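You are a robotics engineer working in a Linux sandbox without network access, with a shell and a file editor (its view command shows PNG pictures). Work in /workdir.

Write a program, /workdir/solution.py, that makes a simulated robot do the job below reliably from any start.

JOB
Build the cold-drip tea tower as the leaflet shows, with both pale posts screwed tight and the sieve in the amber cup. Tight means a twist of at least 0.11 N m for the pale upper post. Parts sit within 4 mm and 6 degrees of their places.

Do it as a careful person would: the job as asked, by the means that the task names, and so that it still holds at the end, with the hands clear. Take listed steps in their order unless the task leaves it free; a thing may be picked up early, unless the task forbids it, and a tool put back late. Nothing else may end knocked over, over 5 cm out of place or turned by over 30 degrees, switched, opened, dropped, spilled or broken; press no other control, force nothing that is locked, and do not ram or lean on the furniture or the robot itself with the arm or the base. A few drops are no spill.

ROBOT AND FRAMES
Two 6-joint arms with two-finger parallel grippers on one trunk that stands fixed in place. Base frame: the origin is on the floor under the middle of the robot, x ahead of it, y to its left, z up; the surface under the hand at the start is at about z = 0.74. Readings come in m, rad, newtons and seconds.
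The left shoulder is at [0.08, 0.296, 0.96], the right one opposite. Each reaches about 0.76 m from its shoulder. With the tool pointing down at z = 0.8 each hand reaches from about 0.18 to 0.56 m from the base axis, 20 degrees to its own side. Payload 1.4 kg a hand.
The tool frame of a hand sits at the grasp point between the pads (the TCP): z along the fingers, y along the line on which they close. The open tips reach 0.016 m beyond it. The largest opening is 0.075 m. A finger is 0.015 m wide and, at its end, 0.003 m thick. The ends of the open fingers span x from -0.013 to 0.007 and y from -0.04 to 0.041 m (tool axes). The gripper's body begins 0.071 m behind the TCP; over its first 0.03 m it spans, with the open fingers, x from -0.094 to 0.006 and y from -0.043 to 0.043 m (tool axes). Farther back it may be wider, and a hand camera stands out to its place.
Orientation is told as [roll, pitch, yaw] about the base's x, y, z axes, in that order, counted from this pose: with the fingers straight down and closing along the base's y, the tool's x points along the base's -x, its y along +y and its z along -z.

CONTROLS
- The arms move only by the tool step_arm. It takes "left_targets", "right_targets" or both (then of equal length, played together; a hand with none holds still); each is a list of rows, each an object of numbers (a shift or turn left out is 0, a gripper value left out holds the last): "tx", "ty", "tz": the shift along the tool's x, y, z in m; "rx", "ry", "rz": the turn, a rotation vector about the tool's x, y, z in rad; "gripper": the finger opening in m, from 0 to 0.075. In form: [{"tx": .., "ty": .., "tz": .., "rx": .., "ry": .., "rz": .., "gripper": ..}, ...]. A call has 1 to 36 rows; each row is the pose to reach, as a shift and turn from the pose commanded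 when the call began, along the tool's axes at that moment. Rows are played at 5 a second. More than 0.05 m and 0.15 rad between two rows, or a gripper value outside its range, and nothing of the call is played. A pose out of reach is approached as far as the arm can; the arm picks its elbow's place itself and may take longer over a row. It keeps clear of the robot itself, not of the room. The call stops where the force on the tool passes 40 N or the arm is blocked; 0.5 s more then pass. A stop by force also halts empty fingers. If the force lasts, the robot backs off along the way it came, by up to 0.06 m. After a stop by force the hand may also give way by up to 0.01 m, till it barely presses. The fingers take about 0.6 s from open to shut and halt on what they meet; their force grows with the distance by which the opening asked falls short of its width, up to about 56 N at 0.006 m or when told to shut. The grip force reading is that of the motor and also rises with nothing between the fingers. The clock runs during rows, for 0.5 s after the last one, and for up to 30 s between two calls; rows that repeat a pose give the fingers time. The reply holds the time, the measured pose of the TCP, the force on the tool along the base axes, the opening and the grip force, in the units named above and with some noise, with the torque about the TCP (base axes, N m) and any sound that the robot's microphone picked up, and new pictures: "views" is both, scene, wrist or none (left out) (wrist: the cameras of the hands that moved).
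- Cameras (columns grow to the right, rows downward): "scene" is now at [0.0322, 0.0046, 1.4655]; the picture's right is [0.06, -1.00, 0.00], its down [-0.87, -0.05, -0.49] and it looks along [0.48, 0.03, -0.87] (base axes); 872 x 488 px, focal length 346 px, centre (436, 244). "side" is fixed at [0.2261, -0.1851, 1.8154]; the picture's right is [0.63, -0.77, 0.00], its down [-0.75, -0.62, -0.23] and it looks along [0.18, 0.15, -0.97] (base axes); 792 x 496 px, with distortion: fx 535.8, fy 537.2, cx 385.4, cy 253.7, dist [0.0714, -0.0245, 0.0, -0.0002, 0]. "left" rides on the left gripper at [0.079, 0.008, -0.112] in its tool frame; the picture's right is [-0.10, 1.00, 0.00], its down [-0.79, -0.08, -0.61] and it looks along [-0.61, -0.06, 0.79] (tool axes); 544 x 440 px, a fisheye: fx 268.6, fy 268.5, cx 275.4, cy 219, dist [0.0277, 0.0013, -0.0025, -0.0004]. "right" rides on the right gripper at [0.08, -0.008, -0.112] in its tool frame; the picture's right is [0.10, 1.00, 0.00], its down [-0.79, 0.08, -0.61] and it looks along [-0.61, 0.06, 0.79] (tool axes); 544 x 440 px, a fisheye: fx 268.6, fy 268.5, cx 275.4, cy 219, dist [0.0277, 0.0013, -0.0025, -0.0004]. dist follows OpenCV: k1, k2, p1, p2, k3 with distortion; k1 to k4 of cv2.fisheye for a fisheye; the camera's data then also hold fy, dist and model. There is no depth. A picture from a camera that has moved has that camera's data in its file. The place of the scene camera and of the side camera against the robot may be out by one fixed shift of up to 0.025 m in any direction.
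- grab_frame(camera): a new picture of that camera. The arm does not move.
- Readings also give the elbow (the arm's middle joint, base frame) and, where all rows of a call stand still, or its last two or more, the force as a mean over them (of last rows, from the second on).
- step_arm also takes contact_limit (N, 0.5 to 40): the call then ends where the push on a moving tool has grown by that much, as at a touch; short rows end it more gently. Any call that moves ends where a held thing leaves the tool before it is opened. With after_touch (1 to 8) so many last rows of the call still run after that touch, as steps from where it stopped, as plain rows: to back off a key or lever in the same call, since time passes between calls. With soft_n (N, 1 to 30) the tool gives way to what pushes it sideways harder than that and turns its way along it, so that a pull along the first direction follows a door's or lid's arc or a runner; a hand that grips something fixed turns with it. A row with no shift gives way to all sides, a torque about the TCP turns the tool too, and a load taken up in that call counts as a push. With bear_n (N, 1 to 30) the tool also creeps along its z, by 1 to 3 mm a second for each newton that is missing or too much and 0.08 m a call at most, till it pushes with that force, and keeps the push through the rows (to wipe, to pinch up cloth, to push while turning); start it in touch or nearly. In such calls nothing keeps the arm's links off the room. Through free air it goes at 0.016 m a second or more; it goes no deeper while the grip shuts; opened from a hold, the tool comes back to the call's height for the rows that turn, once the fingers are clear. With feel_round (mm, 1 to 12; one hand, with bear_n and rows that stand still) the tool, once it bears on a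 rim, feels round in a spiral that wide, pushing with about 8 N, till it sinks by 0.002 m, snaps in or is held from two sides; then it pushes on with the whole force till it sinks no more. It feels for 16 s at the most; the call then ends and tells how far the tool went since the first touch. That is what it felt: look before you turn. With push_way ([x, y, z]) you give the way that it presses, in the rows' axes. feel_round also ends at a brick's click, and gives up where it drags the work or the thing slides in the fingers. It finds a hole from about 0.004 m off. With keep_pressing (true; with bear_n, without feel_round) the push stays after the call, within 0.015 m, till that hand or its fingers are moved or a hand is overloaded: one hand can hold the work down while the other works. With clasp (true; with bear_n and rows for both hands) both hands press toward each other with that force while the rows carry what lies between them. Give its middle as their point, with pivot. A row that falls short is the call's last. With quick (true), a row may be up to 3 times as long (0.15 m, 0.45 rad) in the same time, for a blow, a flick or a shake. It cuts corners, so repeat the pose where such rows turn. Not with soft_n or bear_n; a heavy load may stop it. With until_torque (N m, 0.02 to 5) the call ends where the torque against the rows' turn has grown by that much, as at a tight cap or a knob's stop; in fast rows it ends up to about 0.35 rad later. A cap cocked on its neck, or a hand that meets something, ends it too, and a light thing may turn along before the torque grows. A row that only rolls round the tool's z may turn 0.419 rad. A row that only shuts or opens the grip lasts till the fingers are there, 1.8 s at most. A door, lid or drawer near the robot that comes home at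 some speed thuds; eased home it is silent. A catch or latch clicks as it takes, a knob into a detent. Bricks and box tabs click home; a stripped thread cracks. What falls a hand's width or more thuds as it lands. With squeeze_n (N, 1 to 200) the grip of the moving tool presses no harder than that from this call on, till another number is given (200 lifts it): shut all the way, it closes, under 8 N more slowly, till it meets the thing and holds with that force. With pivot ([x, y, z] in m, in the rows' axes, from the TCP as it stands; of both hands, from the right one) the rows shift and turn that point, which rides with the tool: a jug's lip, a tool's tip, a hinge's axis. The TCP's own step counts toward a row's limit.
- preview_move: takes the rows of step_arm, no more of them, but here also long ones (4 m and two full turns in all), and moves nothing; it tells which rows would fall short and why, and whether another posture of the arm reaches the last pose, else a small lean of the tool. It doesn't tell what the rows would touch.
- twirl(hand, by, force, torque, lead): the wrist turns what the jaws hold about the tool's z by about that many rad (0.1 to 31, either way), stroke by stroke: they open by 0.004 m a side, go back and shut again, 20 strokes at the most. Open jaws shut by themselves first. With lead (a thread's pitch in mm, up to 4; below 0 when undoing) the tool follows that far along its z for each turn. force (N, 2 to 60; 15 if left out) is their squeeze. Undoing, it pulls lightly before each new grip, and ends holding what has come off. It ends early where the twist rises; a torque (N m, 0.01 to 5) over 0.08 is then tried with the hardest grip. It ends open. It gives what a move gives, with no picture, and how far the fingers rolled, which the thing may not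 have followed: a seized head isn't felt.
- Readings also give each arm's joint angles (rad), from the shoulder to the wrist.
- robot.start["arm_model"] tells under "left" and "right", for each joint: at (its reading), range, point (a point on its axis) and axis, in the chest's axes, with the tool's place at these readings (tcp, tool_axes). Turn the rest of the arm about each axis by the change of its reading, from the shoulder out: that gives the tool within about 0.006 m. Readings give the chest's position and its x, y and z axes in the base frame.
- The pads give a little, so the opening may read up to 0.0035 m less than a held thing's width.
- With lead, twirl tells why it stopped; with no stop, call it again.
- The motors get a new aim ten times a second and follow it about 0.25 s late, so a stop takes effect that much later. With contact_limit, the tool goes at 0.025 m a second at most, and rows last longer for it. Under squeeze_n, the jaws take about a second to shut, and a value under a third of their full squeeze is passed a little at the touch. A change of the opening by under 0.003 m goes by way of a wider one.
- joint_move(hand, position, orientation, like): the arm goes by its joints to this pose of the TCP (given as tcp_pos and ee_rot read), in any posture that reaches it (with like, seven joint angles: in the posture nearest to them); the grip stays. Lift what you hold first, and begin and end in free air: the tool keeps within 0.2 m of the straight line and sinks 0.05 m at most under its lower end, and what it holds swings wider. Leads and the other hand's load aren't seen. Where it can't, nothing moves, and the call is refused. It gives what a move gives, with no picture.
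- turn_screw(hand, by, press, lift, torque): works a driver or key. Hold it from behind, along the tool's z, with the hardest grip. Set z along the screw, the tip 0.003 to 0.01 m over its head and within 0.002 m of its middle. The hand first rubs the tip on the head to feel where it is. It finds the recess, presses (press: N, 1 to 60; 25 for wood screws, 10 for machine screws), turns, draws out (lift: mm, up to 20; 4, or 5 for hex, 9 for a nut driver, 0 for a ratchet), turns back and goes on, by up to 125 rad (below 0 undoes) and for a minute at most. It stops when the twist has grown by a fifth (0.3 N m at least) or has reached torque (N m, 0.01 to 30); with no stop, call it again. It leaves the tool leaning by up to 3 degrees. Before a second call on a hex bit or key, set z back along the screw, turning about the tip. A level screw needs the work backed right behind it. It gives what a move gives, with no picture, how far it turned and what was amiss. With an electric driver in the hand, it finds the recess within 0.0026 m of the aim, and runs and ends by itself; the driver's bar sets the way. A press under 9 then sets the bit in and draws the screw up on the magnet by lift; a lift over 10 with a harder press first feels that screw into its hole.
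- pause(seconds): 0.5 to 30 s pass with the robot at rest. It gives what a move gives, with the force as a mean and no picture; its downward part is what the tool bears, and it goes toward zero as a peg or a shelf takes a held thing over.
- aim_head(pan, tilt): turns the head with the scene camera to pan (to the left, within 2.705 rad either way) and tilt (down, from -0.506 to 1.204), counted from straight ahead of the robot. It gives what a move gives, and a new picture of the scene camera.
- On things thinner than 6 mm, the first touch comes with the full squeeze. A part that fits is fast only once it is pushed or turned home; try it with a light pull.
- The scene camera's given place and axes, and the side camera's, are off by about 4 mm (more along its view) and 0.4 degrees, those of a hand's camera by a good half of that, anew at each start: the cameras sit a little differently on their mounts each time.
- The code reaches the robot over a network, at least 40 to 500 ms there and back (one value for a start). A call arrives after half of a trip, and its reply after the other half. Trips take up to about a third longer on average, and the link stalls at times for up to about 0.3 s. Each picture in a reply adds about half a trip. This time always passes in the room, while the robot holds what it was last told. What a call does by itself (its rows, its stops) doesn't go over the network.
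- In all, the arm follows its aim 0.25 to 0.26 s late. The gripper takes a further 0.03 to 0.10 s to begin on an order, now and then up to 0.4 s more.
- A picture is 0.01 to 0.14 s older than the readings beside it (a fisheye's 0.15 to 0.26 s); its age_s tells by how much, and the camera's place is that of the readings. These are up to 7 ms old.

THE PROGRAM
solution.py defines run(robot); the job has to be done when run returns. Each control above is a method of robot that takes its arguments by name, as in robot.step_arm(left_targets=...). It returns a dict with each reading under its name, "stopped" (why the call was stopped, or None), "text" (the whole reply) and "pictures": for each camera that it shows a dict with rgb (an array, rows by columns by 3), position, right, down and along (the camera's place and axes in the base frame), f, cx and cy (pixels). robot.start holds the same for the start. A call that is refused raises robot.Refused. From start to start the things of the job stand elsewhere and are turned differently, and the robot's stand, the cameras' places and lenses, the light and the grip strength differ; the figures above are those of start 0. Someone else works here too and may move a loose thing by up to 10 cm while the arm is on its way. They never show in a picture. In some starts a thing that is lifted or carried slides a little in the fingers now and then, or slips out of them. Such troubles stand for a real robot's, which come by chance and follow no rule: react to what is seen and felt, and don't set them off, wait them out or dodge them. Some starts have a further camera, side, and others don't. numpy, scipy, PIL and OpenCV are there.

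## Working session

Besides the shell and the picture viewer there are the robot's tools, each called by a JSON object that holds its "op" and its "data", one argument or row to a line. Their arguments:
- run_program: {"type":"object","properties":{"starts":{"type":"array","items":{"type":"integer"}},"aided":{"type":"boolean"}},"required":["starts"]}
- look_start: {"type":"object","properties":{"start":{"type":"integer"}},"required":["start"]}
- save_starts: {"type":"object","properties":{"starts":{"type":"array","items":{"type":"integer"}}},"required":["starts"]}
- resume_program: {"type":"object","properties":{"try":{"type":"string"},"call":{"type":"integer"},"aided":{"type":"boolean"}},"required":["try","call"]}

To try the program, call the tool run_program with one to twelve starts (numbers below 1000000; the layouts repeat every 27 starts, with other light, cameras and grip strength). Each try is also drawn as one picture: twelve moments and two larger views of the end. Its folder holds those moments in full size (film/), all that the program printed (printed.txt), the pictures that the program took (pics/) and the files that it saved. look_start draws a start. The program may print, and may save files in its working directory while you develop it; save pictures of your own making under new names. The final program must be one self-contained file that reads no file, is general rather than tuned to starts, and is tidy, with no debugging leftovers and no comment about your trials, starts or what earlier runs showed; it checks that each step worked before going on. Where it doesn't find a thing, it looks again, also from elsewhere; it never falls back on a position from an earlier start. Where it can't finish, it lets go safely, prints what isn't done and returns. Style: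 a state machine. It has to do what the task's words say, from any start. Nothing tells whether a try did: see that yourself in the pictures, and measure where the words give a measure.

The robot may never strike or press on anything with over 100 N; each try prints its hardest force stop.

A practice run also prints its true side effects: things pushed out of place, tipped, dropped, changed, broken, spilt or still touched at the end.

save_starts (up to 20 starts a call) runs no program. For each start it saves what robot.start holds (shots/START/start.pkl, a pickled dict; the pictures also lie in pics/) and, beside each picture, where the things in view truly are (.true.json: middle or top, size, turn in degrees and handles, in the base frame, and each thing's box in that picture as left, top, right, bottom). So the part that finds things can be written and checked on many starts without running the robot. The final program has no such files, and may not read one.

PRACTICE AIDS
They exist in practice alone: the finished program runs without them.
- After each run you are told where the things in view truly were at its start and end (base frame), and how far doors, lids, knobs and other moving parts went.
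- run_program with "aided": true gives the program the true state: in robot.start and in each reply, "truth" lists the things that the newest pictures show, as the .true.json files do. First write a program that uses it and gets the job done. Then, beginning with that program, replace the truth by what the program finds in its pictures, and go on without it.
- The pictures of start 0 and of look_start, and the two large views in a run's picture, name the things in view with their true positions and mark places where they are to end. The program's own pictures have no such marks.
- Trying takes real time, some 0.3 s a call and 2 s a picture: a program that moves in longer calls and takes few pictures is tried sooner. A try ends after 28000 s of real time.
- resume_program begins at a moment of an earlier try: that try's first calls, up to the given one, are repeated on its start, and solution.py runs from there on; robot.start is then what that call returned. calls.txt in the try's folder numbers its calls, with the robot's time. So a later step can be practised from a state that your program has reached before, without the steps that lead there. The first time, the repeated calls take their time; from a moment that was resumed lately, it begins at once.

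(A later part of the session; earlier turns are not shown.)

```bash
cd /workdir/mod; cat g_skills.py
```

```text
from f_motion import *

# ---------------------------------------------------------------- looking for things and handling parts

TOUCH = 12
PITCH = 1.5 * MM / (2 * np.pi)
TIGHT = 0.2
LARGE = (PLINTH, BOARD, BOARD, LEAFLET, YOKE, YOKE, DARK_POST, DARK_POST)
SMALL = (FLASK, CUP, PALE_POST, PALE_POST, BEAKER, SIEVE, LID)
SWEEP = [np.array([x, y, TABLE]) for x in (0.33, 0.6) for y in (-0.32, 0, 0.32, 0.58)]


class Skills:
    """What the robot can do, each with its own checks; a check that fails raises Trouble."""

    def __init__(self, robot):
        self.scene = Scene(robot.start)
        self.arms = Arms(robot, self.scene)
        self.hands = list(self.scene.hands.values())
        self.built, self.doubted, self.alarms, self.views = {}, {}, {}, []

    def goal(self, step):
        """Where a step's part belongs, going by where its supports are now."""
        places = [self.built[name].world() @ step.at for name in step.on]
        if len(places) == 1:
            return places[0]
        a, b = (T[:3, 3] for T in places)
        return shift(*(a + b) / 2) @ turn(2, np.arctan2(a[1] - b[1], a[0] - b[0]))

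    def loose(self):
        """The parts that lie somewhere outside the tower."""
        used = [*self.built.values(), *(hand.held for hand in self.hands)]
        return [t for t in self.scene.placed() if t not in used and any(t.shape is step.shape for step in STEPS)]

    # Looking

    def doubt(self, thing, *hints):
        """Notes that a thing has to be looked for, first where it was believed to be and at the hinted poses."""
        self.doubted[thing] = [thing.world(), *hints] if thing.known() else list(hints)

    def notice_moves(self, fits, limit):
        """Raises Trouble if things that can be moved are in plain sight but don't show; once for a camera and a place."""
        moved = []
        for (thing, view), fit in fits.items():
            where, key = thing.world()[:3, 3], (thing, view.camera)
            if (thing in self.loose() or thing.shape is PLINTH) and fit.share > 0.55 \
                    and max(f.quality for (t, _), f in fits.items() if t is thing) < limit \
                    and norm(self.alarms.get(key, 0) - where) > 0.008:
                self.alarms[key] = where
                self.doubt(thing)
                moved.append(thing.name)
        if moved:
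            raise Trouble(f"not where it was: {', '.join(moved)}")

    def look(self, hands, wanted=()):
        """Corrects the belief by what these hands see near them; gives the best fit of each wanted thing."""
        self.views = self.arms.views([hand.camera for hand in hands])
        eyes = np.array([hand.camera.world()[:3, 3] for hand in hands])
        near = [t for t in self.scene.placed() if t not in wanted and not isinstance(t.parent, Hand)
                and norm(eyes - t.world()[:3, 3]).min() < 0.35]
        fits = self.scene.observe(self.views, near + list(wanted))
        self.notice_moves(fits, 0.36)
        return [max((fits[t, v].quality for v in self.views if (t, v) in fits), default=0) for t in wanted]

    def glance(self):
        """Checks from the head that things are still where they were."""
        belief = self.scene.belief
        views = self.arms.views([self.scene.head])
        before = belief.mean, belief.cov
        fits = self.scene.observe(views, [self.built["plinth"]] + self.loose())
        belief.mean, belief.cov = before
        self.notice_moves(fits, 0.3)

    def search(self):
        """Looks for the doubted things in new pictures from all cameras, the large ones first from the head."""
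        scene = self.scene
        views = self.arms.views([scene.head] + [hand.camera for hand in self.hands])
        searches = [Search(scene, view) for view in views]

        def seek(things, searches):
            for thing in things:
                if mount_fixture(scene, views, thing) if thing.shape in (RACK, STAND) \
                        else find(scene, searches, thing, self.doubted[thing]):
                    del self.doubted[thing]
                else:
                    self.doubt(thing, *self.doubted[thing][-2:])

        for thing in self.doubted:
            thing.base = None
        if not self.built["plinth"].known():
            seek([t for t in self.doubted if t.shape in LARGE], searches[:1])
        for view in views[1:]:
            align(scene, view)
        seek(sorted(self.doubted, key=lambda t: t.shape not in FIXTURES), searches)
        scene.wall = max([scene.wall] + [middle(t.shape, t.world())[1] + 0.15 for t in self.loose() if t not in self.doubted])

    def look_further(self, visited):
        """Sends the free hands to new viewpoints, over doubted things or over the table; tells whether any are left."""
        def fresh(spots):
            return [spot for spot in spots if all(norm(spot - other) > 0.03 for other in visited)]

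        doubted = [t for t in self.doubted if t.shape not in (RACK, STAND)]
        spots = fresh(middle(t.shape, t.world()) for t in doubted if t.known())
        if len(spots) < len(doubted):
            lately = [T[:3, 3] for t in doubted for T in self.doubted[t]] or [SWEEP[1]]
            spots += sorted(fresh(SWEEP), key=lambda spot: cdist([spot], lately).min())
        free = [hand for hand in self.hands if not hand.held]
        for hand in free:
            for spot in spots:
                if hand is min(free, key=lambda h: norm(shoulder(h.side) - spot)):
                    visited.append(spot)
                    if self.overlook(hand, spot):
                        break
        return bool(spots)

    def overlook(self, hand, spot):
        """Brings a hand's camera to see a spot from above; tells whether it could."""
        points = spot + 0.03 * np.array([[0, 0, 0], [1, 0, 0], [-1, 0, 0], [0, 1, 0], [0, -1, 0], [0, 0, 1]])
        places = viewpoints(self.scene, hand, points, lambda ways: -abs(ways[:, 2] - 0.8), (0.2, 0.32), HIGH)
        return any(self.arms.try_travel(hand, q, OPEN) for q in places[:2])

    def watch(self, hand, points, worker, poses):
        """Brings a hand's camera to see points from the side, clear of where the worker is and will be."""
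        own = unit((poses[0] @ worker.camera.local())[:3, 3] - points.mean(0))
        centres, radii = Space(self.scene, worker, worker.gap + 0.02).spheres(joints(worker.side, np.array(poses)))
        reserved = [(centres.reshape(-1, 3), np.tile(radii, len(poses)))]

        def merit(ways):
            return -abs(ways @ own) - 2 * abs(ways[:, 2] - 0.35)

        places = viewpoints(self.scene, hand, points, merit, (0.13, 0.24), extra=reserved)
        return any(self.arms.try_travel(hand, q, OPEN) for q in places[:3])

    # Moving

    def park(self, hand):
        """Brings a hand to the side, from where its camera overlooks the table."""
        side = SIDE[hand.side]
        self.arms.travel(hand, joints(hand.side, tool_pose((0.26, 0.45 * side, 1.0), -0.45 * side, 0.4)))

    def stow(self, hand):
        side = SIDE[hand.side]
        self.arms.travel(hand, joints(hand.side, tool_pose((0.24, 0.46 * side, 0.99), 0.5 * side)))

    def go(self, hand, poses, gap=None, above=False):
        """Travels to the first of the poses, or above it; the other hand makes way for all of them."""
        other, q = self.scene.other(hand), joints(hand.side, np.array(poses))
        if np.isnan(q).any():
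            raise Trouble("a pose is out of reach")
        space = Space(self.scene, hand, gap or hand.gap + 0.02)
        centres, radii = space.spheres(np.vstack([np.linspace(hand.true_q(), q[0], 8)[2:], q]))
        others, sizes = space.others
        if (cdist(centres.reshape(-1, 3), others) - sizes - np.tile(radii, len(centres))[:, None]).min() < 0.035:
            self.stow(other)
        goal = Space(self.scene, hand, gap).climb(q[0]) if above else q[0]
        if not self.arms.try_travel(hand, goal, gap):
            self.stow(other)
            self.arms.travel(hand, goal, gap)

    def withdraw(self, hand):
        """Gets a hand out of a tight spot: up if it holds a part, else open and back along its fingers."""
        if not hand.held and hand.gap < OPEN - 0.01:
            self.arms.grip(hand, opening(hand.gap))
        space, T = Space(self.scene, hand, hand.gap), hand.world()
        if space.clearance(hand.true_q()) < 0.01:
            back = np.linspace(0.01, 0.045 if hand.held else BACK_OFF, 6)
            way = shift(z=back) @ T if hand.held else T @ shift(z=-back)
            way = way[np.logical_and.accumulate(joint_room(joints(hand.side, way)) > 0.01)]
            if len(way):
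                self.arms.line(hand, way[space.clearance(joints(hand.side, way)).argmax()], 0.008)

    # Handling

    def pick_up(self, plan):
        """Approaches a part under the eye of the hand's camera, grips it and lifts it."""
        hand, part, arms, gap = plan.hand, plan.part, self.arms, opening(plan.width)

        def tool(back):
            return part.world() @ plan.grasp @ shift(z=-back)

        self.go(hand, [tool(BACK_OFF), tool(0)], gap, above=True)
        self.glance()
        for backs in ((BACK_OFF,), (0.03,), (0.008, 0.0)):
            ribbed = part.shape in (DARK_POST, PALE_POST) and backs[0] == BACK_OFF
            part.loosen(spread(1, 0.5, 0.2, 1) + unsure((0, 0, 0), (0, 0, 8 * ribbed)), part.world())
            quality, = self.look([hand], [part])
            log("approach", backs[0], quality, between(tool(0), hand.world()))
            if quality < GOOD_FIT and backs[0] < BACK_OFF:
                self.doubt(part)
                raise Trouble(f"the {part.name} does not show")
            if not np.isfinite(access(self.scene, hand, part, part.world(), tool(0)[None], plan.width, 0.0)[0]):
                raise Trouble(f"the way to the {part.name} is not free")
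            for back in backs:
                if arms.line(hand, tool(back), **({"contact_limit": 1.5 * TOUCH} if back < 0.03 else {})):
                    self.doubt(part)
                    raise Trouble(f"the hand met something on its way to the {part.name}")
        miss = between(tool(0), hand.world()) * [1, 0, 1, 0, 1, 0]
        arms.grip(hand, 0, part.shape.squeeze)
        if abs(hand.gap - plan.width) > 0.005:
            self.doubt(part)
            raise Trouble(f"the {part.name} is not between the fingers")
        part.put(hand.world() @ inv(plan.grasp @ twist(miss)), unsure((1.2, 0.3, 1.2), (0.7, 2, 0.7)), hand, hand.world())
        part.loosen(spread(0, 0, 0, 2))
        hand.held = part
        if arms.line(hand, shift(z=LIFT) @ hand.world(), 0.008):
            raise Trouble(f"the {part.name} does not come up")
        self.look([hand])
        quality = self.find_in_hand(hand)
        log("held", hand.gap, quality, between(plan.grasp, inv(part.local())))

    def find_in_hand(self, hand):
        """Sees in the last views how a part sits in the fingers, where it may have slid; gives the quality of the fit."""
        part, belief = hand.held, self.scene.belief
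        T, before, options = part.world(), (part.base, belief.mean, belief.cov), []
        square = part.shape is DARK_POST
        for slide, spin in [(1, 0), (6, 0)] + [(1, 45 * DEG)] * square:
            part.base, belief.mean, belief.cov = before[0], before[1].copy(), before[2].copy()
            if spin:
                part.put(T @ turn(2, spin), spread(1, 1, 1, 2), hand)
            part.loosen(unsure((slide, 0.2, slide), (0.3 * slide, 2 * slide, 0.3 * slide)), hand.world())
            fits = self.scene.observe(self.views, [part])
            quality = np.mean([fit.quality for fit in fits.values()] or 0)
            options.append((quality - 0.04 * (slide > 1) - 0.03 * (spin > 0), part.base, belief.mean, belief.cov))
        log("in hand", [option[0] for option in options])
        quality, part.base, belief.mean, belief.cov = max(options, key=lambda option: option[0])
        return quality

    def place(self, hand, step, watched=True):
        """Lowers the part in a hand into a step's place; gives the hands whose cameras see it."""
        part, arms, other, entry = hand.held, self.arms, self.scene.other(hand), step.entry
        rating, way = delivery(self.scene, hand, self.goal(step), entry + 0.02)
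        if not np.isfinite(rating):
            raise Trouble(f"the {part.name} can't be put down as it is held")

        def tool(height):
            return self.goal(step) @ shift(z=height) @ way @ inv(part.local())

        def miss():
            return between(self.goal(step) @ way, part.world())

        poses = [tool(entry + 0.022), tool(0), tool(0) @ shift(z=-BACK_OFF)]
        self.go(hand, poses)
        points = apply(self.goal(step) @ shift(z=entry / 2), part.shape.curves[::10, :3] * [1, 1, 0.3])
        eyes = [hand, other] if watched and self.watch(other, points, hand, poses) else [hand]
        supports = [self.built[name] for name in step.on]
        for attempt in range(4):
            self.look(eyes, supports)
            self.find_in_hand(hand)
            if not np.isfinite(access(self.scene, hand, part, self.goal(step) @ way, tool(0)[None], hand.gap, entry)[0]):
                raise Trouble(f"the {part.name} has slid in the fingers")
            arms.line(hand, tool(entry + 0.007), 0.005)
            part.loosen(unsure((1, 0.1, 1), (0.3, 2, 0.3)), hand.world())
            fits = self.look(eyes, supports + [part])
            for k in range(5):
                arms.line(hand, tool(entry + 0.0025), 0.005)
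                if norm(miss()[:2]) + 0.03 * norm(miss()[3:]) < 1.1 * MM:
                    break
            log("above", fits, k, miss())
            for height in np.linspace(entry + 0.0025, 0.5 * MM, int(entry / 0.007) + 2)[1:]:
                stopped = arms.line(hand, tool(height), 0.003, contact_limit=TOUCH)
                log("down", height * 1e3, miss(), stopped, hand.force[2])
                if stopped or miss()[2] > height + 3 * MM:
                    break
            part.loosen(unsure((1.5, 0.2, 1.5), (0.5, 2, 0.5)), hand.world())
            self.built["plinth"].loosen(spread(0.5, 0, 0, 0.3))
            fits = self.look(eyes, supports + [part])
            log("seated", fits, miss())
            if miss()[2] < max(3 * MM, entry / 3):
                return eyes
            arms.line(hand, shift(z=entry + 0.012 - miss()[2]) @ hand.world(), 0.005)
        raise Trouble(f"the {part.name} does not go in")

    def release(self, hand, support=None):
        """Lets go of a part and backs away from it."""
        part, hand.held = hand.held, None
        part.put(part.world(), spread(1, 1.5, 1.5, 2), support)
        self.arms.grip(hand, opening(hand.gap))
        self.arms.line(hand, hand.world() @ shift(z=-BACK_OFF))

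    def tighten(self, post):
        """Turns a post down its stud, stroke by stroke, until the twist has stopped two strokes in a row."""
        arms, dark = self.arms, post.parent
        rating, hand, grasp, angle = stroke_plan(self.scene, post)
        log("screw", hand.side, rating, angle / DEG, lean(grasp @ pose(DOWN, np.zeros(3))) / DEG)
        if not np.isfinite(rating):
            raise Trouble("no hand can turn the pale post")
        gap, shares = opening(post.shape.widths[0]), np.linspace(0, 1, int(angle / 0.105) + 2)
        sweep = shift(z=-shares * angle * PITCH) @ turn(2, -shares * angle) @ grasp
        facing, stops = turn(2, heading(post.world())), 0

        def axis():
            return shift(*post.world()[:3, 3]) @ facing

        def height():
            post.loosen(spread(0.5, 0.5, 0.5, 5))
            fits = self.look([hand], [dark, post])
            log("post", fits, between(dark.world(), post.world()))
            if fits[1] < GOOD_FIT:
                self.doubt(post)
                raise Trouble("the pale post does not show on its stud")
            return between(dark.world(), post.world())[2] - SCREWED_DOWN

        self.go(hand, [axis() @ grasp @ shift(z=-BACK_OFF), *axis() @ sweep[::3]], gap)
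        self.look([hand], [dark, post])
        arms.line(hand, axis() @ grasp @ shift(z=-0.015))
        for stroke in range(int(5.5 * 2 * np.pi / angle) + 2):
            if stroke % 3 == 0 and not stops:
                height()
                arms.line(hand, axis() @ grasp)
            stopped = arms.follow(hand, joints(hand.side, axis() @ sweep[1:]), 0, True, until_torque=TIGHT, squeeze_n=25)
            turned = -heading(inv(axis()) @ hand.world() @ inv(grasp) @ turn(2, angle / 2)) + angle / 2
            log("stroke", turned / DEG, hand.torque[2], hand.gap, stopped)
            if hand.gap < EMPTY or stopped and "torque" not in stopped:
                raise Trouble(f"a stroke on the pale post went wrong ({stopped})")
            stops = stops + 1 if stopped else 0
            post.put(post.world() @ shift(z=-turned * PITCH) @ turn(2, wrap(-turned, np.pi / 4)), spread(0.3, 0.3, 0.3, 2), dark)
            if stopped:
                arms.grip(hand, gap)
            if stops == 2:
                break
            arms.follow(hand, joints(hand.side, axis() @ sweep[shares * angle < turned][::-1]), gap, not stopped)
        arms.line(hand, hand.world() @ shift(z=-BACK_OFF))
        if stops < 2 or height() > 1.5 * MM:
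            raise Trouble("the pale post is not screwed down")
```

```bash
cd /workdir/mod; cat h_states.py; cat ../devkit.py; cat ../solution.py
```

```text
from g_skills import *

# ---------------------------------------------------------------- the state machine

State = enum.Enum("State", "START SURVEY CHOOSE TAKE DELIVER SET_ASIDE INSPECT SCREW RECOVER GIVE_UP FINISH DONE")
PATIENCE = 14
ROOMY = -2.5
# Until the leaflet is found, the hands keep out of the far side of the table.
UNSEEN = Shape("unseen", opaque=False).solid(740, 1010, half=(150, 400), at=(730, -150))


class Job(Skills):
    """Each state is the method of the same name, which gives the next state."""

    def __init__(self, robot):
        super().__init__(robot)
        self.todo, self.failures, self.eyes = list(STEPS), 0, []
        self.plan = self.stopover = self.trouble = None

    def run(self):
        state = State.START
        while state is not State.DONE:
            log("STATE", state.name, self.todo and self.todo[0].name)
            try:
                state = getattr(self, state.name.lower())()
            except (Trouble, ValueError) as trouble:
                self.trouble, self.failures = trouble, self.failures + 1
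                log("TROUBLE", repr(trouble))
                state = State.RECOVER if self.failures < PATIENCE else State.GIVE_UP

    def holder(self):
        return next((hand for hand in self.hands if hand.held), None)

    def start(self):
        """Calibrates the hands' cameras and takes up the lookout."""
        scene = self.scene
        for hand in self.hands:
            scene.find_mount(hand, View(self.arms.robot.start["pictures"][hand.side], hand.camera))
        for shape in (*LARGE, RACK, STAND, *SMALL):
            self.doubt(scene.add(shape.name, shape))
        self.built["plinth"] = scene.things[0]
        scene.add("unseen", UNSEEN).put(np.eye(4), spread(0, 0, 0, 0))
        picture = self.arms.call("aim_head", pan=0.08, tilt=1.0)["pictures"]["scene"]
        scene.head.put(picture_pose(picture), spread(14, 14, 0.5, 0.5))
        for hand in self.hands:
            self.park(hand)
        return State.SURVEY

    def survey(self):
        """Looks for the doubted things, from further and nearer viewpoints as long as some are left."""
        scene, visited = self.scene, []
        while self.doubted:
            self.search()
            if any(t.shape is LEAFLET for t in scene.placed()):
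                scene.things = [t for t in scene.things if t.shape is not UNSEEN]
            if len(visited) > 14 or not self.look_further(visited):
                break
        self.doubted.clear()
        if not self.built["plinth"].known():
            self.doubt(self.built["plinth"])
            self.failures += PATIENCE // 2
            raise Trouble("the plinth is not to be found")
        return State.DELIVER if self.holder() else State.CHOOSE

    def choose(self):
        """Picks the part, the hand and the grasp for the next step, by way of a stopover if need be."""
        if not self.todo:
            return State.FINISH
        step, scene = self.todo[0], self.scene
        if step.name in self.built:
            return State.SCREW
        self.glance()
        goal, rise = self.goal(step), step.entry + 0.02
        parts = [t for t in self.loose() if t.shape is step.shape]
        if not parts:
            for thing in scene.things:
                if not thing.known():
                    self.doubt(thing)
            self.failures += PATIENCE // 3
            raise Trouble(f"the {step.name} is not to be found")
        for part in parts:
            if norm(middle(part.shape, part.world()) - middle(part.shape, goal)) < 0.03:
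                parts = [part]
                if self.sits(part, step):
                    return self.accept(part, step)
        options = [take_option(scene, hand, part, part.world(), 0.03 * self.failures) for part in parts for hand in self.hands]
        self.plan, self.stopover = max((transfer(scene, o, goal, rise) for o in options), key=lambda plan: plan.rating), None
        rating = self.plan.rating
        if rating < ROOMY:
            option = max(options, key=lambda option: option.ratings.max())
            for T in free_places(scene, self.built["plinth"], option.part, 24):
                plan = transfer(scene, option, T, 0.02)
                if plan.rating > rating + 1 and (total := plan.rating + onward(scene, plan.part, T, goal, rise)) > rating:
                    self.plan, self.stopover, rating = plan, T, total
        log("plan", self.plan.hand.side, rating, lean(self.plan.grasp @ pose(DOWN, np.zeros(3))) / DEG, self.plan.width, self.stopover is not None)
        if not np.isfinite(rating):
            for part in parts:
                self.doubt(part)
            raise Trouble(f"no grasp brings the {step.name} to its place")
        return State.TAKE

    def take(self):
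        self.pick_up(self.plan)
        return State.DELIVER

    def deliver(self):
        """Puts the held part in its place in the tower, if it is held so that it can go there."""
        hand, step = self.holder(), self.todo[0]
        rating, _ = delivery(self.scene, hand, self.goal(step), step.entry + 0.02)
        if self.stopover is not None or not np.isfinite(rating) or self.failures % 4 == 3:
            return State.SET_ASIDE
        self.eyes = self.place(hand, step)
        self.release(hand, self.built[step.on[0]])
        return State.INSPECT

    def set_aside(self):
        """Puts the held part down where it can be taken in a better way."""
        hand, step, plinth = self.holder(), self.todo[0], self.built["plinth"]
        part, places = hand.held, [self.stopover] if self.stopover is not None else []
        self.stopover = None
        if not places or not np.isfinite(delivery(self.scene, hand, places[0], 0.02)[0]):
            rated = [(delivery(self.scene, hand, T, 0.02)[0], T) for T in free_places(self.scene, plinth, part, 100)]
            rated = [(rating + max(onward(self.scene, part, T, self.goal(step), step.entry + 0.02), -9), T)
                     for rating, T in sorted(rated, key=lambda pair: -pair[0])[:12]]
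            places = [T for rating, T in sorted(rated, key=lambda pair: -pair[0]) if np.isfinite(rating)]
        if not places:
            raise Trouble(f"there is no place to put down the {part.name}")
        self.eyes = self.place(hand, Step("stopover", part.shape, ("plinth",), inv(plinth.world()) @ places[0], 0.0), False)
        self.release(hand)
        return State.INSPECT

    def inspect(self):
        """Sees where the part has come to rest."""
        part, step = self.plan.part, self.todo[0]
        quality, = self.look(self.eyes, [part])
        log("inspect", quality, between(self.goal(step), part.world()))
        if quality < GOOD_FIT:
            self.doubt(part)
            raise Trouble(f"the {part.name} does not show where it was put")
        return self.accept(part, step) if self.sits(part, step) else State.CHOOSE

    def sits(self, part, step):
        """Whether a part is in a step's place; a pale post may also be screwed down some way."""
        miss = inv(self.goal(step)) @ part.world()
        turned = abs(wrap(heading(miss), 2 * np.pi / part.shape.fold)) if part.shape.fold < WAYS else 0
        lowest = -8 * MM if part.shape is PALE_POST else -2.6 * MM
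        return norm(miss[:2, 3]) < 3.2 * MM and lowest < miss[2, 3] < 2.6 * MM and max(lean(miss), turned) < 4 * DEG

    def accept(self, part, step):
        support = self.built[step.on[0]]
        self.built[step.name] = part if part.parent is support else part.put(part.world(), spread(1, 1, 1, 2), support)
        return State.SCREW if step.shape is PALE_POST else self.advance()

    def advance(self):
        print(f"done: {self.todo.pop(0).name}")
        self.failures = 0
        return State.CHOOSE

    def screw(self):
        self.tighten(self.built[self.todo[0].name])
        return self.advance()

    def recover(self):
        """Waits for things to come to rest, notes a part that has left the fingers and gets the hands free."""
        print(f"trouble: {self.trouble}")
        self.arms.call("pause", seconds=2.0)
        if self.todo and self.built.get(self.todo[0].name) in self.doubted:
            del self.built[self.todo[0].name]
        for hand in self.hands:
            if hand.held and hand.gap < EMPTY:
                part, hand.held, self.stopover = hand.held, None, None
                self.doubt(part, self.goal(self.todo[0]))
                part.base = part.parent = None
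            self.withdraw(hand)
        if hand := self.holder():
            self.look([hand])
            self.find_in_hand(hand)
        return State.SURVEY

    def give_up(self):
        """Puts down what is held and takes the hands away."""
        print(f"not done: {', '.join(step.name for step in self.todo) or 'clearing the hands'} ({self.trouble})")
        for action in (self.recover, lambda: self.holder() and self.set_aside(), self.finish):
            with contextlib.suppress(Trouble, ValueError):
                action()
        return State.DONE

    def finish(self):
        for hand in self.hands:
            self.stow(hand)
        return State.DONE


def run(robot):
    Job(robot).run()
# logging, overlays and checkpoints for development runs
from devrun import *
import h_states,b_parts,b_shapes,d_vision,io,traceback,resource
from h_states import *
SH={id(v):k for m in (b_shapes,b_parts,h_states) for k,v in vars(m).items() if isinstance(v,Shape)}
class Lite:
    """robot proxy: counts calls, notes true moves"""
    def __init__(s,robot): s.robot=robot; s.start=robot.start; s.Refused=robot.Refused; s.n=0; s.t=0; s.seen={}; s.note(robot.start)
    def note(s,r):
        s.t=r.get('time_s',s.t); T=r.get('truth') or []
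        job=STATE.get('job'); held=job and job.holder() and job.holder().held.shape
        for t in (T.get('things',[]) if isinstance(T,dict) else T):
            c=np.array(t['centre']); old=s.seen.setdefault(t['name'],[])
            twins=2 if t['name'] in('dark lower post','pale upper post','wooden yoke') else 1
            d=[norm(c-o) for o in old]
            if len(old)<twins and min(d,default=1)>.03: old.append(c); continue
            k=int(np.argmin(d))
            if d[k]>.003:
                if KIND.get(t['name']) is not held: log('TRUTH',t['name'],old[k],'->',c,'tilt',t['tilt'],'yaw',t['yaw'])
                old[k]=c
    def __getattr__(s,name):
        def f(**kw):
            s.n+=1; r=getattr(s.robot,name)(**kw); s.note(r)
            if r.get('stopped') or r.get('sound') : log('stop',name,r.get('stopped'),r.get('sound'))
            for k in r:
                if k not in KEYS: KEYS.add(k); s.n>12 and log('KEY',k,r[k])
            return r
        return f
KEYS=set()
class P(pickle.Pickler):
    def persistent_id(s,o): return SH.get(id(o)) if isinstance(o,Shape) else ('robot' if isinstance(o,Lite) else None)
def checkpoint(job):
    r,v=job.arms.reply,job.views; job.arms.reply={k:x for k,x in r.items() if k not in('pictures','truth')}; job.views=[]
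    os.makedirs('ck',exist_ok=True); P(open(f"ck/{STATE['rec'].n}.pkl",'wb')).dump(job); job.arms.reply,job.views=r,v
def restore(path,rec):
    class U(pickle.Unpickler):
        def persistent_load(s,k): return rec if k=='robot' else getattr(h_states,k)
    return U(open('/workdir/runs/'+path,'rb')).load()
STATE=dict(rec=None,n=0,fits={})
def fmt(w):
    if isinstance(w,np.ndarray) and w.shape==(6,): return '[%s mm %s deg]'%(' '.join('%.1f'%x for x in w[:3]/MM),' '.join('%.1f'%x for x in w[3:]/DEG))
    if isinstance(w,np.ndarray) and w.shape==(3,): return '[%.3f %.3f %.3f]'%tuple(w)
    if isinstance(w,(float,np.floating)): return '%.3g'%w
    if isinstance(w,(list,tuple)): return '('+' '.join(map(fmt,w))+')'
    return str(w)[:130]
def log(*w):
    r=STATE['rec']
    if r is None: return
    open('log.txt','a').write(f"c{r.n} p{STATE['n']} t{r.t:.0f} "+' '.join(fmt(x) for x in w if x is not None)+'\n')
    if w[0]=='STATE': checkpoint(STATE['job'])
    if w[0]=='TROUBLE' and 'Trouble' not in w[1]: open('log.txt','a').write(traceback.format_exc())
def draw(views,fits):
    os.makedirs('ov',exist_ok=True)
    for v in views:
        F=[(t,f) for (t,w),f in fits.items() if w is v]; STATE['n']+=1
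        im=overlay(v,[f for _,f in F],2,label=f"p{STATE['n']} {v.camera.name} "+' '.join(f'{t.name[:5]}{f.quality:.2f}' for t,f in F[::-1]))
        cv2.imwrite(f"ov/{STATE['n']}.jpg",im[...,::-1],[1,85])
_observe,_search=Scene.observe,Skills.search
def observe(self,views,things,covers=None):
    fits=_observe(self,views,things,covers); who=sys._getframe(1).f_code.co_name
    if who in('look','glance'):
        draw(views,fits); low=[(t.name,v.camera.name[0],f.quality,f.share) for (t,v),f in fits.items() if f.quality<.42 and f.share>.5 and t.shape.marks]
        if low: log('low',*low)
    if who=='judge' and len(views)==3: STATE['views']=views
    return fits
def search(self):
    STATE['views']=None; _search(self); V=STATE['views']
    if V:
        b=self.scene.belief; keep=b.mean,b.cov; draw(V,_observe(self.scene,V,self.scene.placed())); b.mean,b.cov=keep
    log('doubted',[t.name for t in self.doubted],'cpu',time.process_time())
def instrument(robot):
    rec=Lite(robot); STATE['rec']=rec; Scene.observe=observe; Skills.search=search
    for m in list(sys.modules.values()):
        if getattr(m,'__file__','') and '/mod' in (m.__file__ or '') and hasattr(m,'Trouble' if 0 else 'log') and hasattr(m,'TABLE'): m.log=log
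    return rec
def run(robot):
    job=STATE['job']=Job(instrument(robot)); job.run(); log('END cpu',time.process_time(),'rss',resource.getrusage(0).ru_maxrss>>10)
import os; os.environ['OMP_NUM_THREADS']=os.environ['OPENBLAS_NUM_THREADS']='1'
import sys; sys.path.insert(0,'/workdir')
from devkit import run
```

```bash
cd /workdir/runs; for d in 021_start*; do echo "== $d"; grep -B1 "TROUBLE" $d/log.txt | grep -v "^--" | cut -c1-210 | grep -v "TRUTH dark\|TRUTH pale\|TRUTH wooden yoke" | head -24; done | head -230
```

```text
== 021_start27
c141 p46 t279 low (beaker l 0.351 0.88) (plinth l 0.356 0.799) (plinth r 0.324 0.677)
c141 p46 t279 TROUBLE Trouble('not where it was: plinth, plinth')
== 021_start28
c36 p14 t87 low (yoke r 0.262 0.567) (blue flask l 0.249 0.556) (amber cup l 0.229 0.881) (pale post r 0.399 0.906) (plinth l 0.227 0.848)
c36 p14 t87 TROUBLE Trouble('not where it was: yoke, blue flask, amber cup')
c109 p43 t188 in hand (0.674 0.645 0.692)
c109 p43 t188 TROUBLE Trouble('the dark post has slid in the fingers')
c182 p68 t264 seated (0.643 0.767) [3.9 4.0 13.2 mm 0.5 -0.5 0.1 deg]
c183 p68 t266 TROUBLE Trouble('the dark post does not go in')
c640 p189 t1064 low (lid l 0.328 0.599)
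c640 p189 t1064 TROUBLE Trouble('not where it was: lid')
== 021_start34
c24 p12 t73 low (beaker l 0.136 1)
c24 p12 t73 TROUBLE Trouble('not where it was: beaker')
c31 p16 t88 low (beaker s 0.24 1)
c31 p16 t88 TROUBLE Trouble('not where it was: beaker')
c46 p23 t111 low (sieve l 0.31 0.855)
c46 p23 t111 TROUBLE Trouble('not where it was: sieve')
c165 p60 t261 low (pale post l 0.233 0.751)
c165 p60 t261 TROUBLE Trouble('not where it was: pale post')
c195 p71 t300 low (sieve l 0.189 0.691) (plinth l 0.247 0.871)
c195 p71 t300 TROUBLE Trouble('not where it was: plinth')
c243 p83 t357 low (pale post l 0.145 0.948) (pale post l 0.289 0.966) (beaker l 0.235 0.541) (plinth l 0.416 0.606)
c243 p83 t357 TROUBLE Trouble('not where it was: pale post')
c290 p99 t418 low (yoke r 0.321 0.573) (pale post r 0.289 0.579) (pale post r 0.318 0.945) (beaker l 0.396 0.972) (plinth r 0.375 0.861)
c290 p99 t418 TROUBLE Trouble('not where it was: yoke, pale post, pale post')
c338 p123 t507 low (pale post l 0.254 0.777)
c338 p123 t507 TROUBLE Trouble('not where it was: pale post')
== 021_start35
c59 p21 t116 low (yoke l 0.3 0.669) (yoke l 0.329 0.611)
c59 p21 t116 TROUBLE Trouble('not where it was: yoke, yoke')
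c294 p96 t462 TROUBLE Trouble('the pale post does not go in')
c373 p121 t564 TROUBLE Trouble('the pale post does not go in')
c451 p146 t657 TROUBLE Trouble('the pale post does not go in')
c458 p148 t670 low (blue flask r 0.401 1) (amber cup r 0.343 0.942) (sieve r 0.295 0.507)
c458 p148 t670 TROUBLE Trouble('not where it was: amber cup')
c685 p210 t1094 TROUBLE Trouble('the pale post does not go in')
c786 p230 t1348 low (blue flask r 0.302 1)
c786 p230 t1348 TROUBLE Trouble('not where it was: blue flask')
c802 p237 t1374 low (blue flask r 0.243 0.873)
c802 p237 t1374 TROUBLE Trouble('not where it was: blue flask')
== 021_start37
c148 p51 t269 low (pale post l 0.279 0.922)
c148 p51 t269 TROUBLE Trouble('not where it was: pale post')
c292 p98 t474 TROUBLE Trouble('the pale post does not go in')
c548 p154 t1065 low (lid r 0.235 0.898)
c548 p154 t1065 TROUBLE Trouble('not where it was: lid')
== 021_start40
c14 p6 t49 low (beaker l 0.356 1)
c14 p6 t49 TROUBLE Trouble('not where it was: beaker')
c21 p10 t64 low (beaker s 0.274 1)
c21 p10 t64 TROUBLE Trouble('not where it was: beaker')
c33 p16 t84 low (lid l 0.223 0.746)
c33 p16 t84 TROUBLE Trouble('not where it was: lid')
c45 p23 t108 low (beaker s 0.223 0.874) (lid s 0.274 0.84)
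c45 p23 t108 TROUBLE Trouble('not where it was: lid')
c58 p29 t129 low (lid l 0.385 0.924) (beaker l 0.345 1)
c58 p29 t129 TROUBLE Trouble('not where it was: beaker')
c73 p36 t150 low (lid l 0.279 0.914)
c73 p36 t150 TROUBLE Trouble('not where it was: lid')
c215 p87 t339 low (amber cup r 0.297 1) (beaker r 0.28 0.858)
c215 p87 t339 TROUBLE Trouble('not where it was: amber cup')
== 021_start41
c24 p12 t79 low (beaker l 0.117 1)
c24 p12 t79 TROUBLE Trouble('not where it was: beaker')
c87 p33 t174 low (yoke r 0.152 0.664)
c87 p33 t174 TROUBLE Trouble('not where it was: yoke')
c495 p147 t985 low (yoke l 0.127 0.826)
c495 p147 t985 TROUBLE Trouble('not where it was: yoke')
c526 p158 t1040 low (amber cup l 0.334 0.79) (lid l 0.348 0.868)
c526 p158 t1040 TROUBLE Trouble('not where it was: lid')
== 021_start42
c81 p31 t167 low (blue flask r 0.396 0.682) (pale post r 0.297 0.876)
c81 p31 t167 TROUBLE Trouble('not where it was: pale post')
c162 p64 t303 low (amber cup l 0.359 1) (beaker l 0.354 0.58) (dark post r 0.403 0.551)
c162 p64 t303 TROUBLE Trouble('not where it was: amber cup')
c330 p111 t658 TROUBLE Trouble('the second pale post is not to be found')
c535 p165 t1073 KEY left hand out of reach, approached as far as the arm can row 27 (row 27: the arm would meet the robot's body; short by 0.004 m and 0.017 rad)
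c535 p165 t1073 TROUBLE Trouble('a move was cut short (left hand out of reach, approached as far as the arm can)')
c554 p170 t1097 TROUBLE Trouble('the hand met something on its way to the yoke')
== 021_start45
c49 p18 t109 low (yoke r 0.0769 0.551)
c49 p18 t109 TROUBLE Trouble('not where it was: yoke')
c63 p24 t142 low (blue flask l 0.141 0.767) (lid l 0.404 0.623)
c63 p24 t142 TROUBLE Trouble('not where it was: blue flask')
c94 p36 t196 low (lid l 0.306 0.934)
c94 p36 t196 TROUBLE Trouble('not where it was: lid')
c136 p54 t284 low (yoke r 0.271 0.767) (blue flask l 0.35 0.866)
c136 p54 t284 TROUBLE Trouble('not where it was: yoke')
c148 p60 t307 low (yoke r 0.26 0.625) (amber cup r 0.131 0.742) (lid l 0.355 0.93) (plinth l 0.409 0.731)
c148 p60 t307 TROUBLE Trouble('not where it was: amber cup')
c231 p93 t450 low (yoke l 0.211 0.565)
c231 p93 t450 TROUBLE Trouble('not where it was: yoke')
c238 p97 t462 plan left -inf 0 0.0595 False
c238 p97 t462 TROUBLE Trouble('no grasp brings the lower yoke to its place')
== 021_start47
c31 p11 t78 low (blue flask l 0.171 1) (blue flask r 0.143 0.547) (sieve l 0.284 0.975) (sieve r 0.327 0.956) (plinth l 0.294 0.827) (plinth r 0.303 0.905)
c31 p11 t78 TROUBLE Trouble('not where it was: blue flask, sieve, sieve, plinth, plinth')
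c43 p17 t110 low (blue flask l 0.214 0.709) (blue flask r 0.133 0.551) (pale post r 0.419 0.653) (sieve l 0.185 0.981) (plinth l 0.164 0.9) (plinth r 0.308 0.966)
c43 p17 t110 TROUBLE Trouble('not where it was: blue flask, sieve')
c73 p28 t171 low (blue flask l 0.216 1) (pale post l 0.361 0.763) (beaker l 0.401 1)
c73 p28 t171 TROUBLE Trouble('not where it was: blue flask')
c108 p42 t228 low (blue flask l 0.264 1) (blue flask r 0.173 0.907) (sieve l 0.313 0.968) (plinth l 0.377 0.697) (plinth r 0.171 0.863) (dark post r 0.242 0.765)
c108 p42 t228 TROUBLE Trouble('not where it was: blue flask, sieve')
c120 p47 t258 low (blue flask l 0.186 1)
c120 p47 t258 TROUBLE Trouble('not where it was: blue flask')
c203 p73 t389 low (blue flask r 0.387 0.822) (beaker l 0.23 0.918) (beaker r 0.29 1) (lid l 0.36 0.751)
c203 p73 t389 TROUBLE Trouble('not where it was: lid')
c262 p96 t501 low (yoke r 0.247 0.802) (pale post r 0.246 0.989) (sieve r 0.36 0.69) (dark post r 0.205 0.66)
c262 p96 t501 TROUBLE Trouble('not where it was: pale post')
c518 p155 t1082 low (blue flask r 0.243 1) (sieve r 0.353 0.611) (lid r 0.203 0.934)
c518 p155 t1082 TROUBLE Trouble('not where it was: lid')
== 021_start50
c55 p20 t103 low (plinth l 0.324 0.959) (sieve l 0.345 0.981) (lid l 0.288 0.734) (beaker l 0.39 0.933)
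c55 p20 t103 TROUBLE Trouble('not where it was: sieve, lid')
c162 p59 t245 low (yoke l 0.186 0.89)
c162 p59 t245 TROUBLE Trouble('not where it was: yoke')
c425 p121 t765 plan left -inf 0 0.053 False
c425 p121 t765 TROUBLE Trouble('no grasp brings the amber cup to its place')
c433 p125 t777 plan left -inf 0 0.053 False
c433 p125 t777 TROUBLE Trouble('no grasp brings the amber cup to its place')
c441 p129 t788 plan left -inf 0 0.053 False
c441 p129 t788 TROUBLE Trouble('no grasp brings the amber cup to its place')
c448 p133 t799 plan left -inf 0 0.053 False
c448 p133 t799 TROUBLE Trouble('no grasp brings the amber cup to its place')
c455 p137 t810 plan left -inf 0 0.053 False
c455 p137 t810 TROUBLE Trouble('no grasp brings the amber cup to its place')
c462 p141 t821 plan left -inf 0 0.053 False
c462 p141 t821 TROUBLE Trouble('no grasp brings the amber cup to its place')
c469 p145 t832 plan left -inf 0 0.053 False
c469 p145 t832 TROUBLE Trouble('no grasp brings the amber cup to its place')
c476 p149 t843 plan left -inf 0 0.053 False
c476 p149 t843 TROUBLE Trouble('no grasp brings the amber cup to its place')
c483 p153 t854 plan left -inf 0 0.053 False
c483 p153 t854 TROUBLE Trouble('no grasp brings the amber cup to its place')
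c490 p157 t867 plan left -inf 0 0.053 False
c490 p157 t867 TROUBLE Trouble('no grasp brings the amber cup to its place')
== 021_start53
c439 p128 t872 KEY stopped in row 2 (left hand) the force on the tool passed its limit at 40 N (the readings are from after the stop); the commanded pose is now the measured one
c439 p128 t872 TROUBLE Trouble('the yoke does not come up')
c521 p155 t989 approach 0.03 0.428 [1.2 1.0 -60.0 mm 0.0 0.1 0.1 deg]
c521 p155 t989 TROUBLE Trouble('the lid does not show')
c548 p168 t1051 approach 0.03 0.494 [2.4 0.7 -60.1 mm 0.0 0.4 0.1 deg]
c548 p168 t1051 TROUBLE Trouble('the lid does not show')
c564 p175 t1079 approach 0.03 0.438 [0.8 1.3 -59.5 mm -0.2 0.4 0.3 deg]
c564 p175 t1079 TROUBLE Trouble('the lid does not show')
c580 p182 t1106 approach 0.03 0.471 [1.1 2.0 -59.3 mm -0.3 0.1 0.0 deg]
c580 p182 t1106 TROUBLE Trouble('the lid does not show')
```

```bash
cd /workdir; cat devrun.py | head -60; cat ov.py; ls runs/021_start27 | head -30; du -sh runs; df -h . | tail -1
```

```text
# development run support (aided start, recording)
from dev import *
from f_motion import *
import glob,os
cv2.setNumThreads(1)
KIND={'tower plinth':PLINTH,'post board':BOARD,'glassware board':BOARD,'dark lower post':DARK_POST,'pale upper post':PALE_POST,'wooden yoke':YOKE,'glass beaker':BEAKER,'amber brewing cup':CUP,'steel sieve':SIEVE,'blue water flask':FLASK,'wooden flask lid':LID,'tower leaflet':LEAFLET}
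def true_pose(t):
    if t['tilt']>20 and 'flask' in t['name'] and 'lid' not in t['name']: return FLASK_POSES.get(tuple(t['centre']),shift(*t['centre'])@turn(2,t['yaw']*DEG)@turn(0,t['tilt']*DEG)@shift(z=-.0365))
    return shift(*t['centre'][:2],t['foot_top_z'][0])@turn(2,t['yaw']*DEG)
FLASK_POSES={}
def layout(k):
    tr={}
    for f in glob.glob(f'/workdir/shots/{k%27}/pics/*.true.json'):
        for t in json.load(open(f))['things']: tr[t['name'],tuple(t['centre'])]=t
    return list(tr.values())
def aided_scene(start,k,loose=1.0):
    sc=Scene(start); L=layout(k)
    if not any('leaflet' in t['name'] for t in L):
        b=[t for t in L if t['name']=='glassware board'][0]; L.append(dict(name='tower leaflet',centre=[b['centre'][0]+.31,b['centre'][1]+.07,0],foot_top_z=[.74],yaw=-90,tilt=0))
    for t in sorted(L,key=lambda t:list(KIND).index(t['name'])):
        s=KIND[t['name']]
        b=sc.add(s.name,s).put(true_pose(t),spread(.5,.2,.05,.5) if s is PLINTH else spread(loose,.3,.1,loose))
        if s is BOARD:
            c=RACK if 'post' in t['name'] else STAND; sc.add(c.name,c).put(b.world(),spread(0,0,0,0),b)
    return sc
def named(sc,*names): return [t for n in names for t in sc.placed() if t.name==n]
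class Rec:
    """robot proxy that records replies and pictures"""
    def __init__(s,robot): s.robot=robot; s.start=robot.start; s.Refused=robot.Refused; s.log=[]; s.shots=[]; s.r=robot.start; s.tag=''
    def __getattr__(s,name):
        def f(**kw):
            r=getattr(s.robot,name)(**kw); lite={k:v for k,v in r.items() if k not in('pictures','truth','text')}
            if name=='grab_frame': s.shots.append(dict(cam=kw['camera'],tag=s.tag,pic=r['pictures'][kw['camera']],r=s.r,n=len(s.log),truth=r.get('truth')))
            else: s.r=lite
            s.log.append((name,kw,lite)); return r
        return f
    def save(s): pickle.dump(dict(shots=s.shots,log=s.log,start=s.start),open('data.pkl','wb'))
def start_no(): return int(os.getcwd().split('start')[-1])
# usage: ov.py run cols scale n[:l,t,w,h] ...   (crop in overlay pixels)
from dev import *
ims=[]
for a in sys.argv[4:]:
    n,*c=a.split(':')
    for k in (range(*map(int,n.split('-'))) if '-' in n else [int(n)]):
        im=cv2.imread(f'runs/{sys.argv[1]}/ov/{k}.jpg')[...,::-1]
        if c: l,t,w,h=map(int,c[0].split(',')); im=im[t:t+h,l:l+w]
        im=cv2.resize(im,None,fx=float(sys.argv[3]),fy=float(sys.argv[3]),interpolation=cv2.INTER_AREA); cv2.putText(im,str(k),(3,im.shape[0]-5),0,.5,(255,255,0),1); ims.append(im)
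tile(ims,int(sys.argv[2]))
calls.txt
ck
film
film.png
log.txt
ov
pics
printed.txt
solution.py
2.7G	runs
/dev/vda        252G  4.3G   77G   6% /
```

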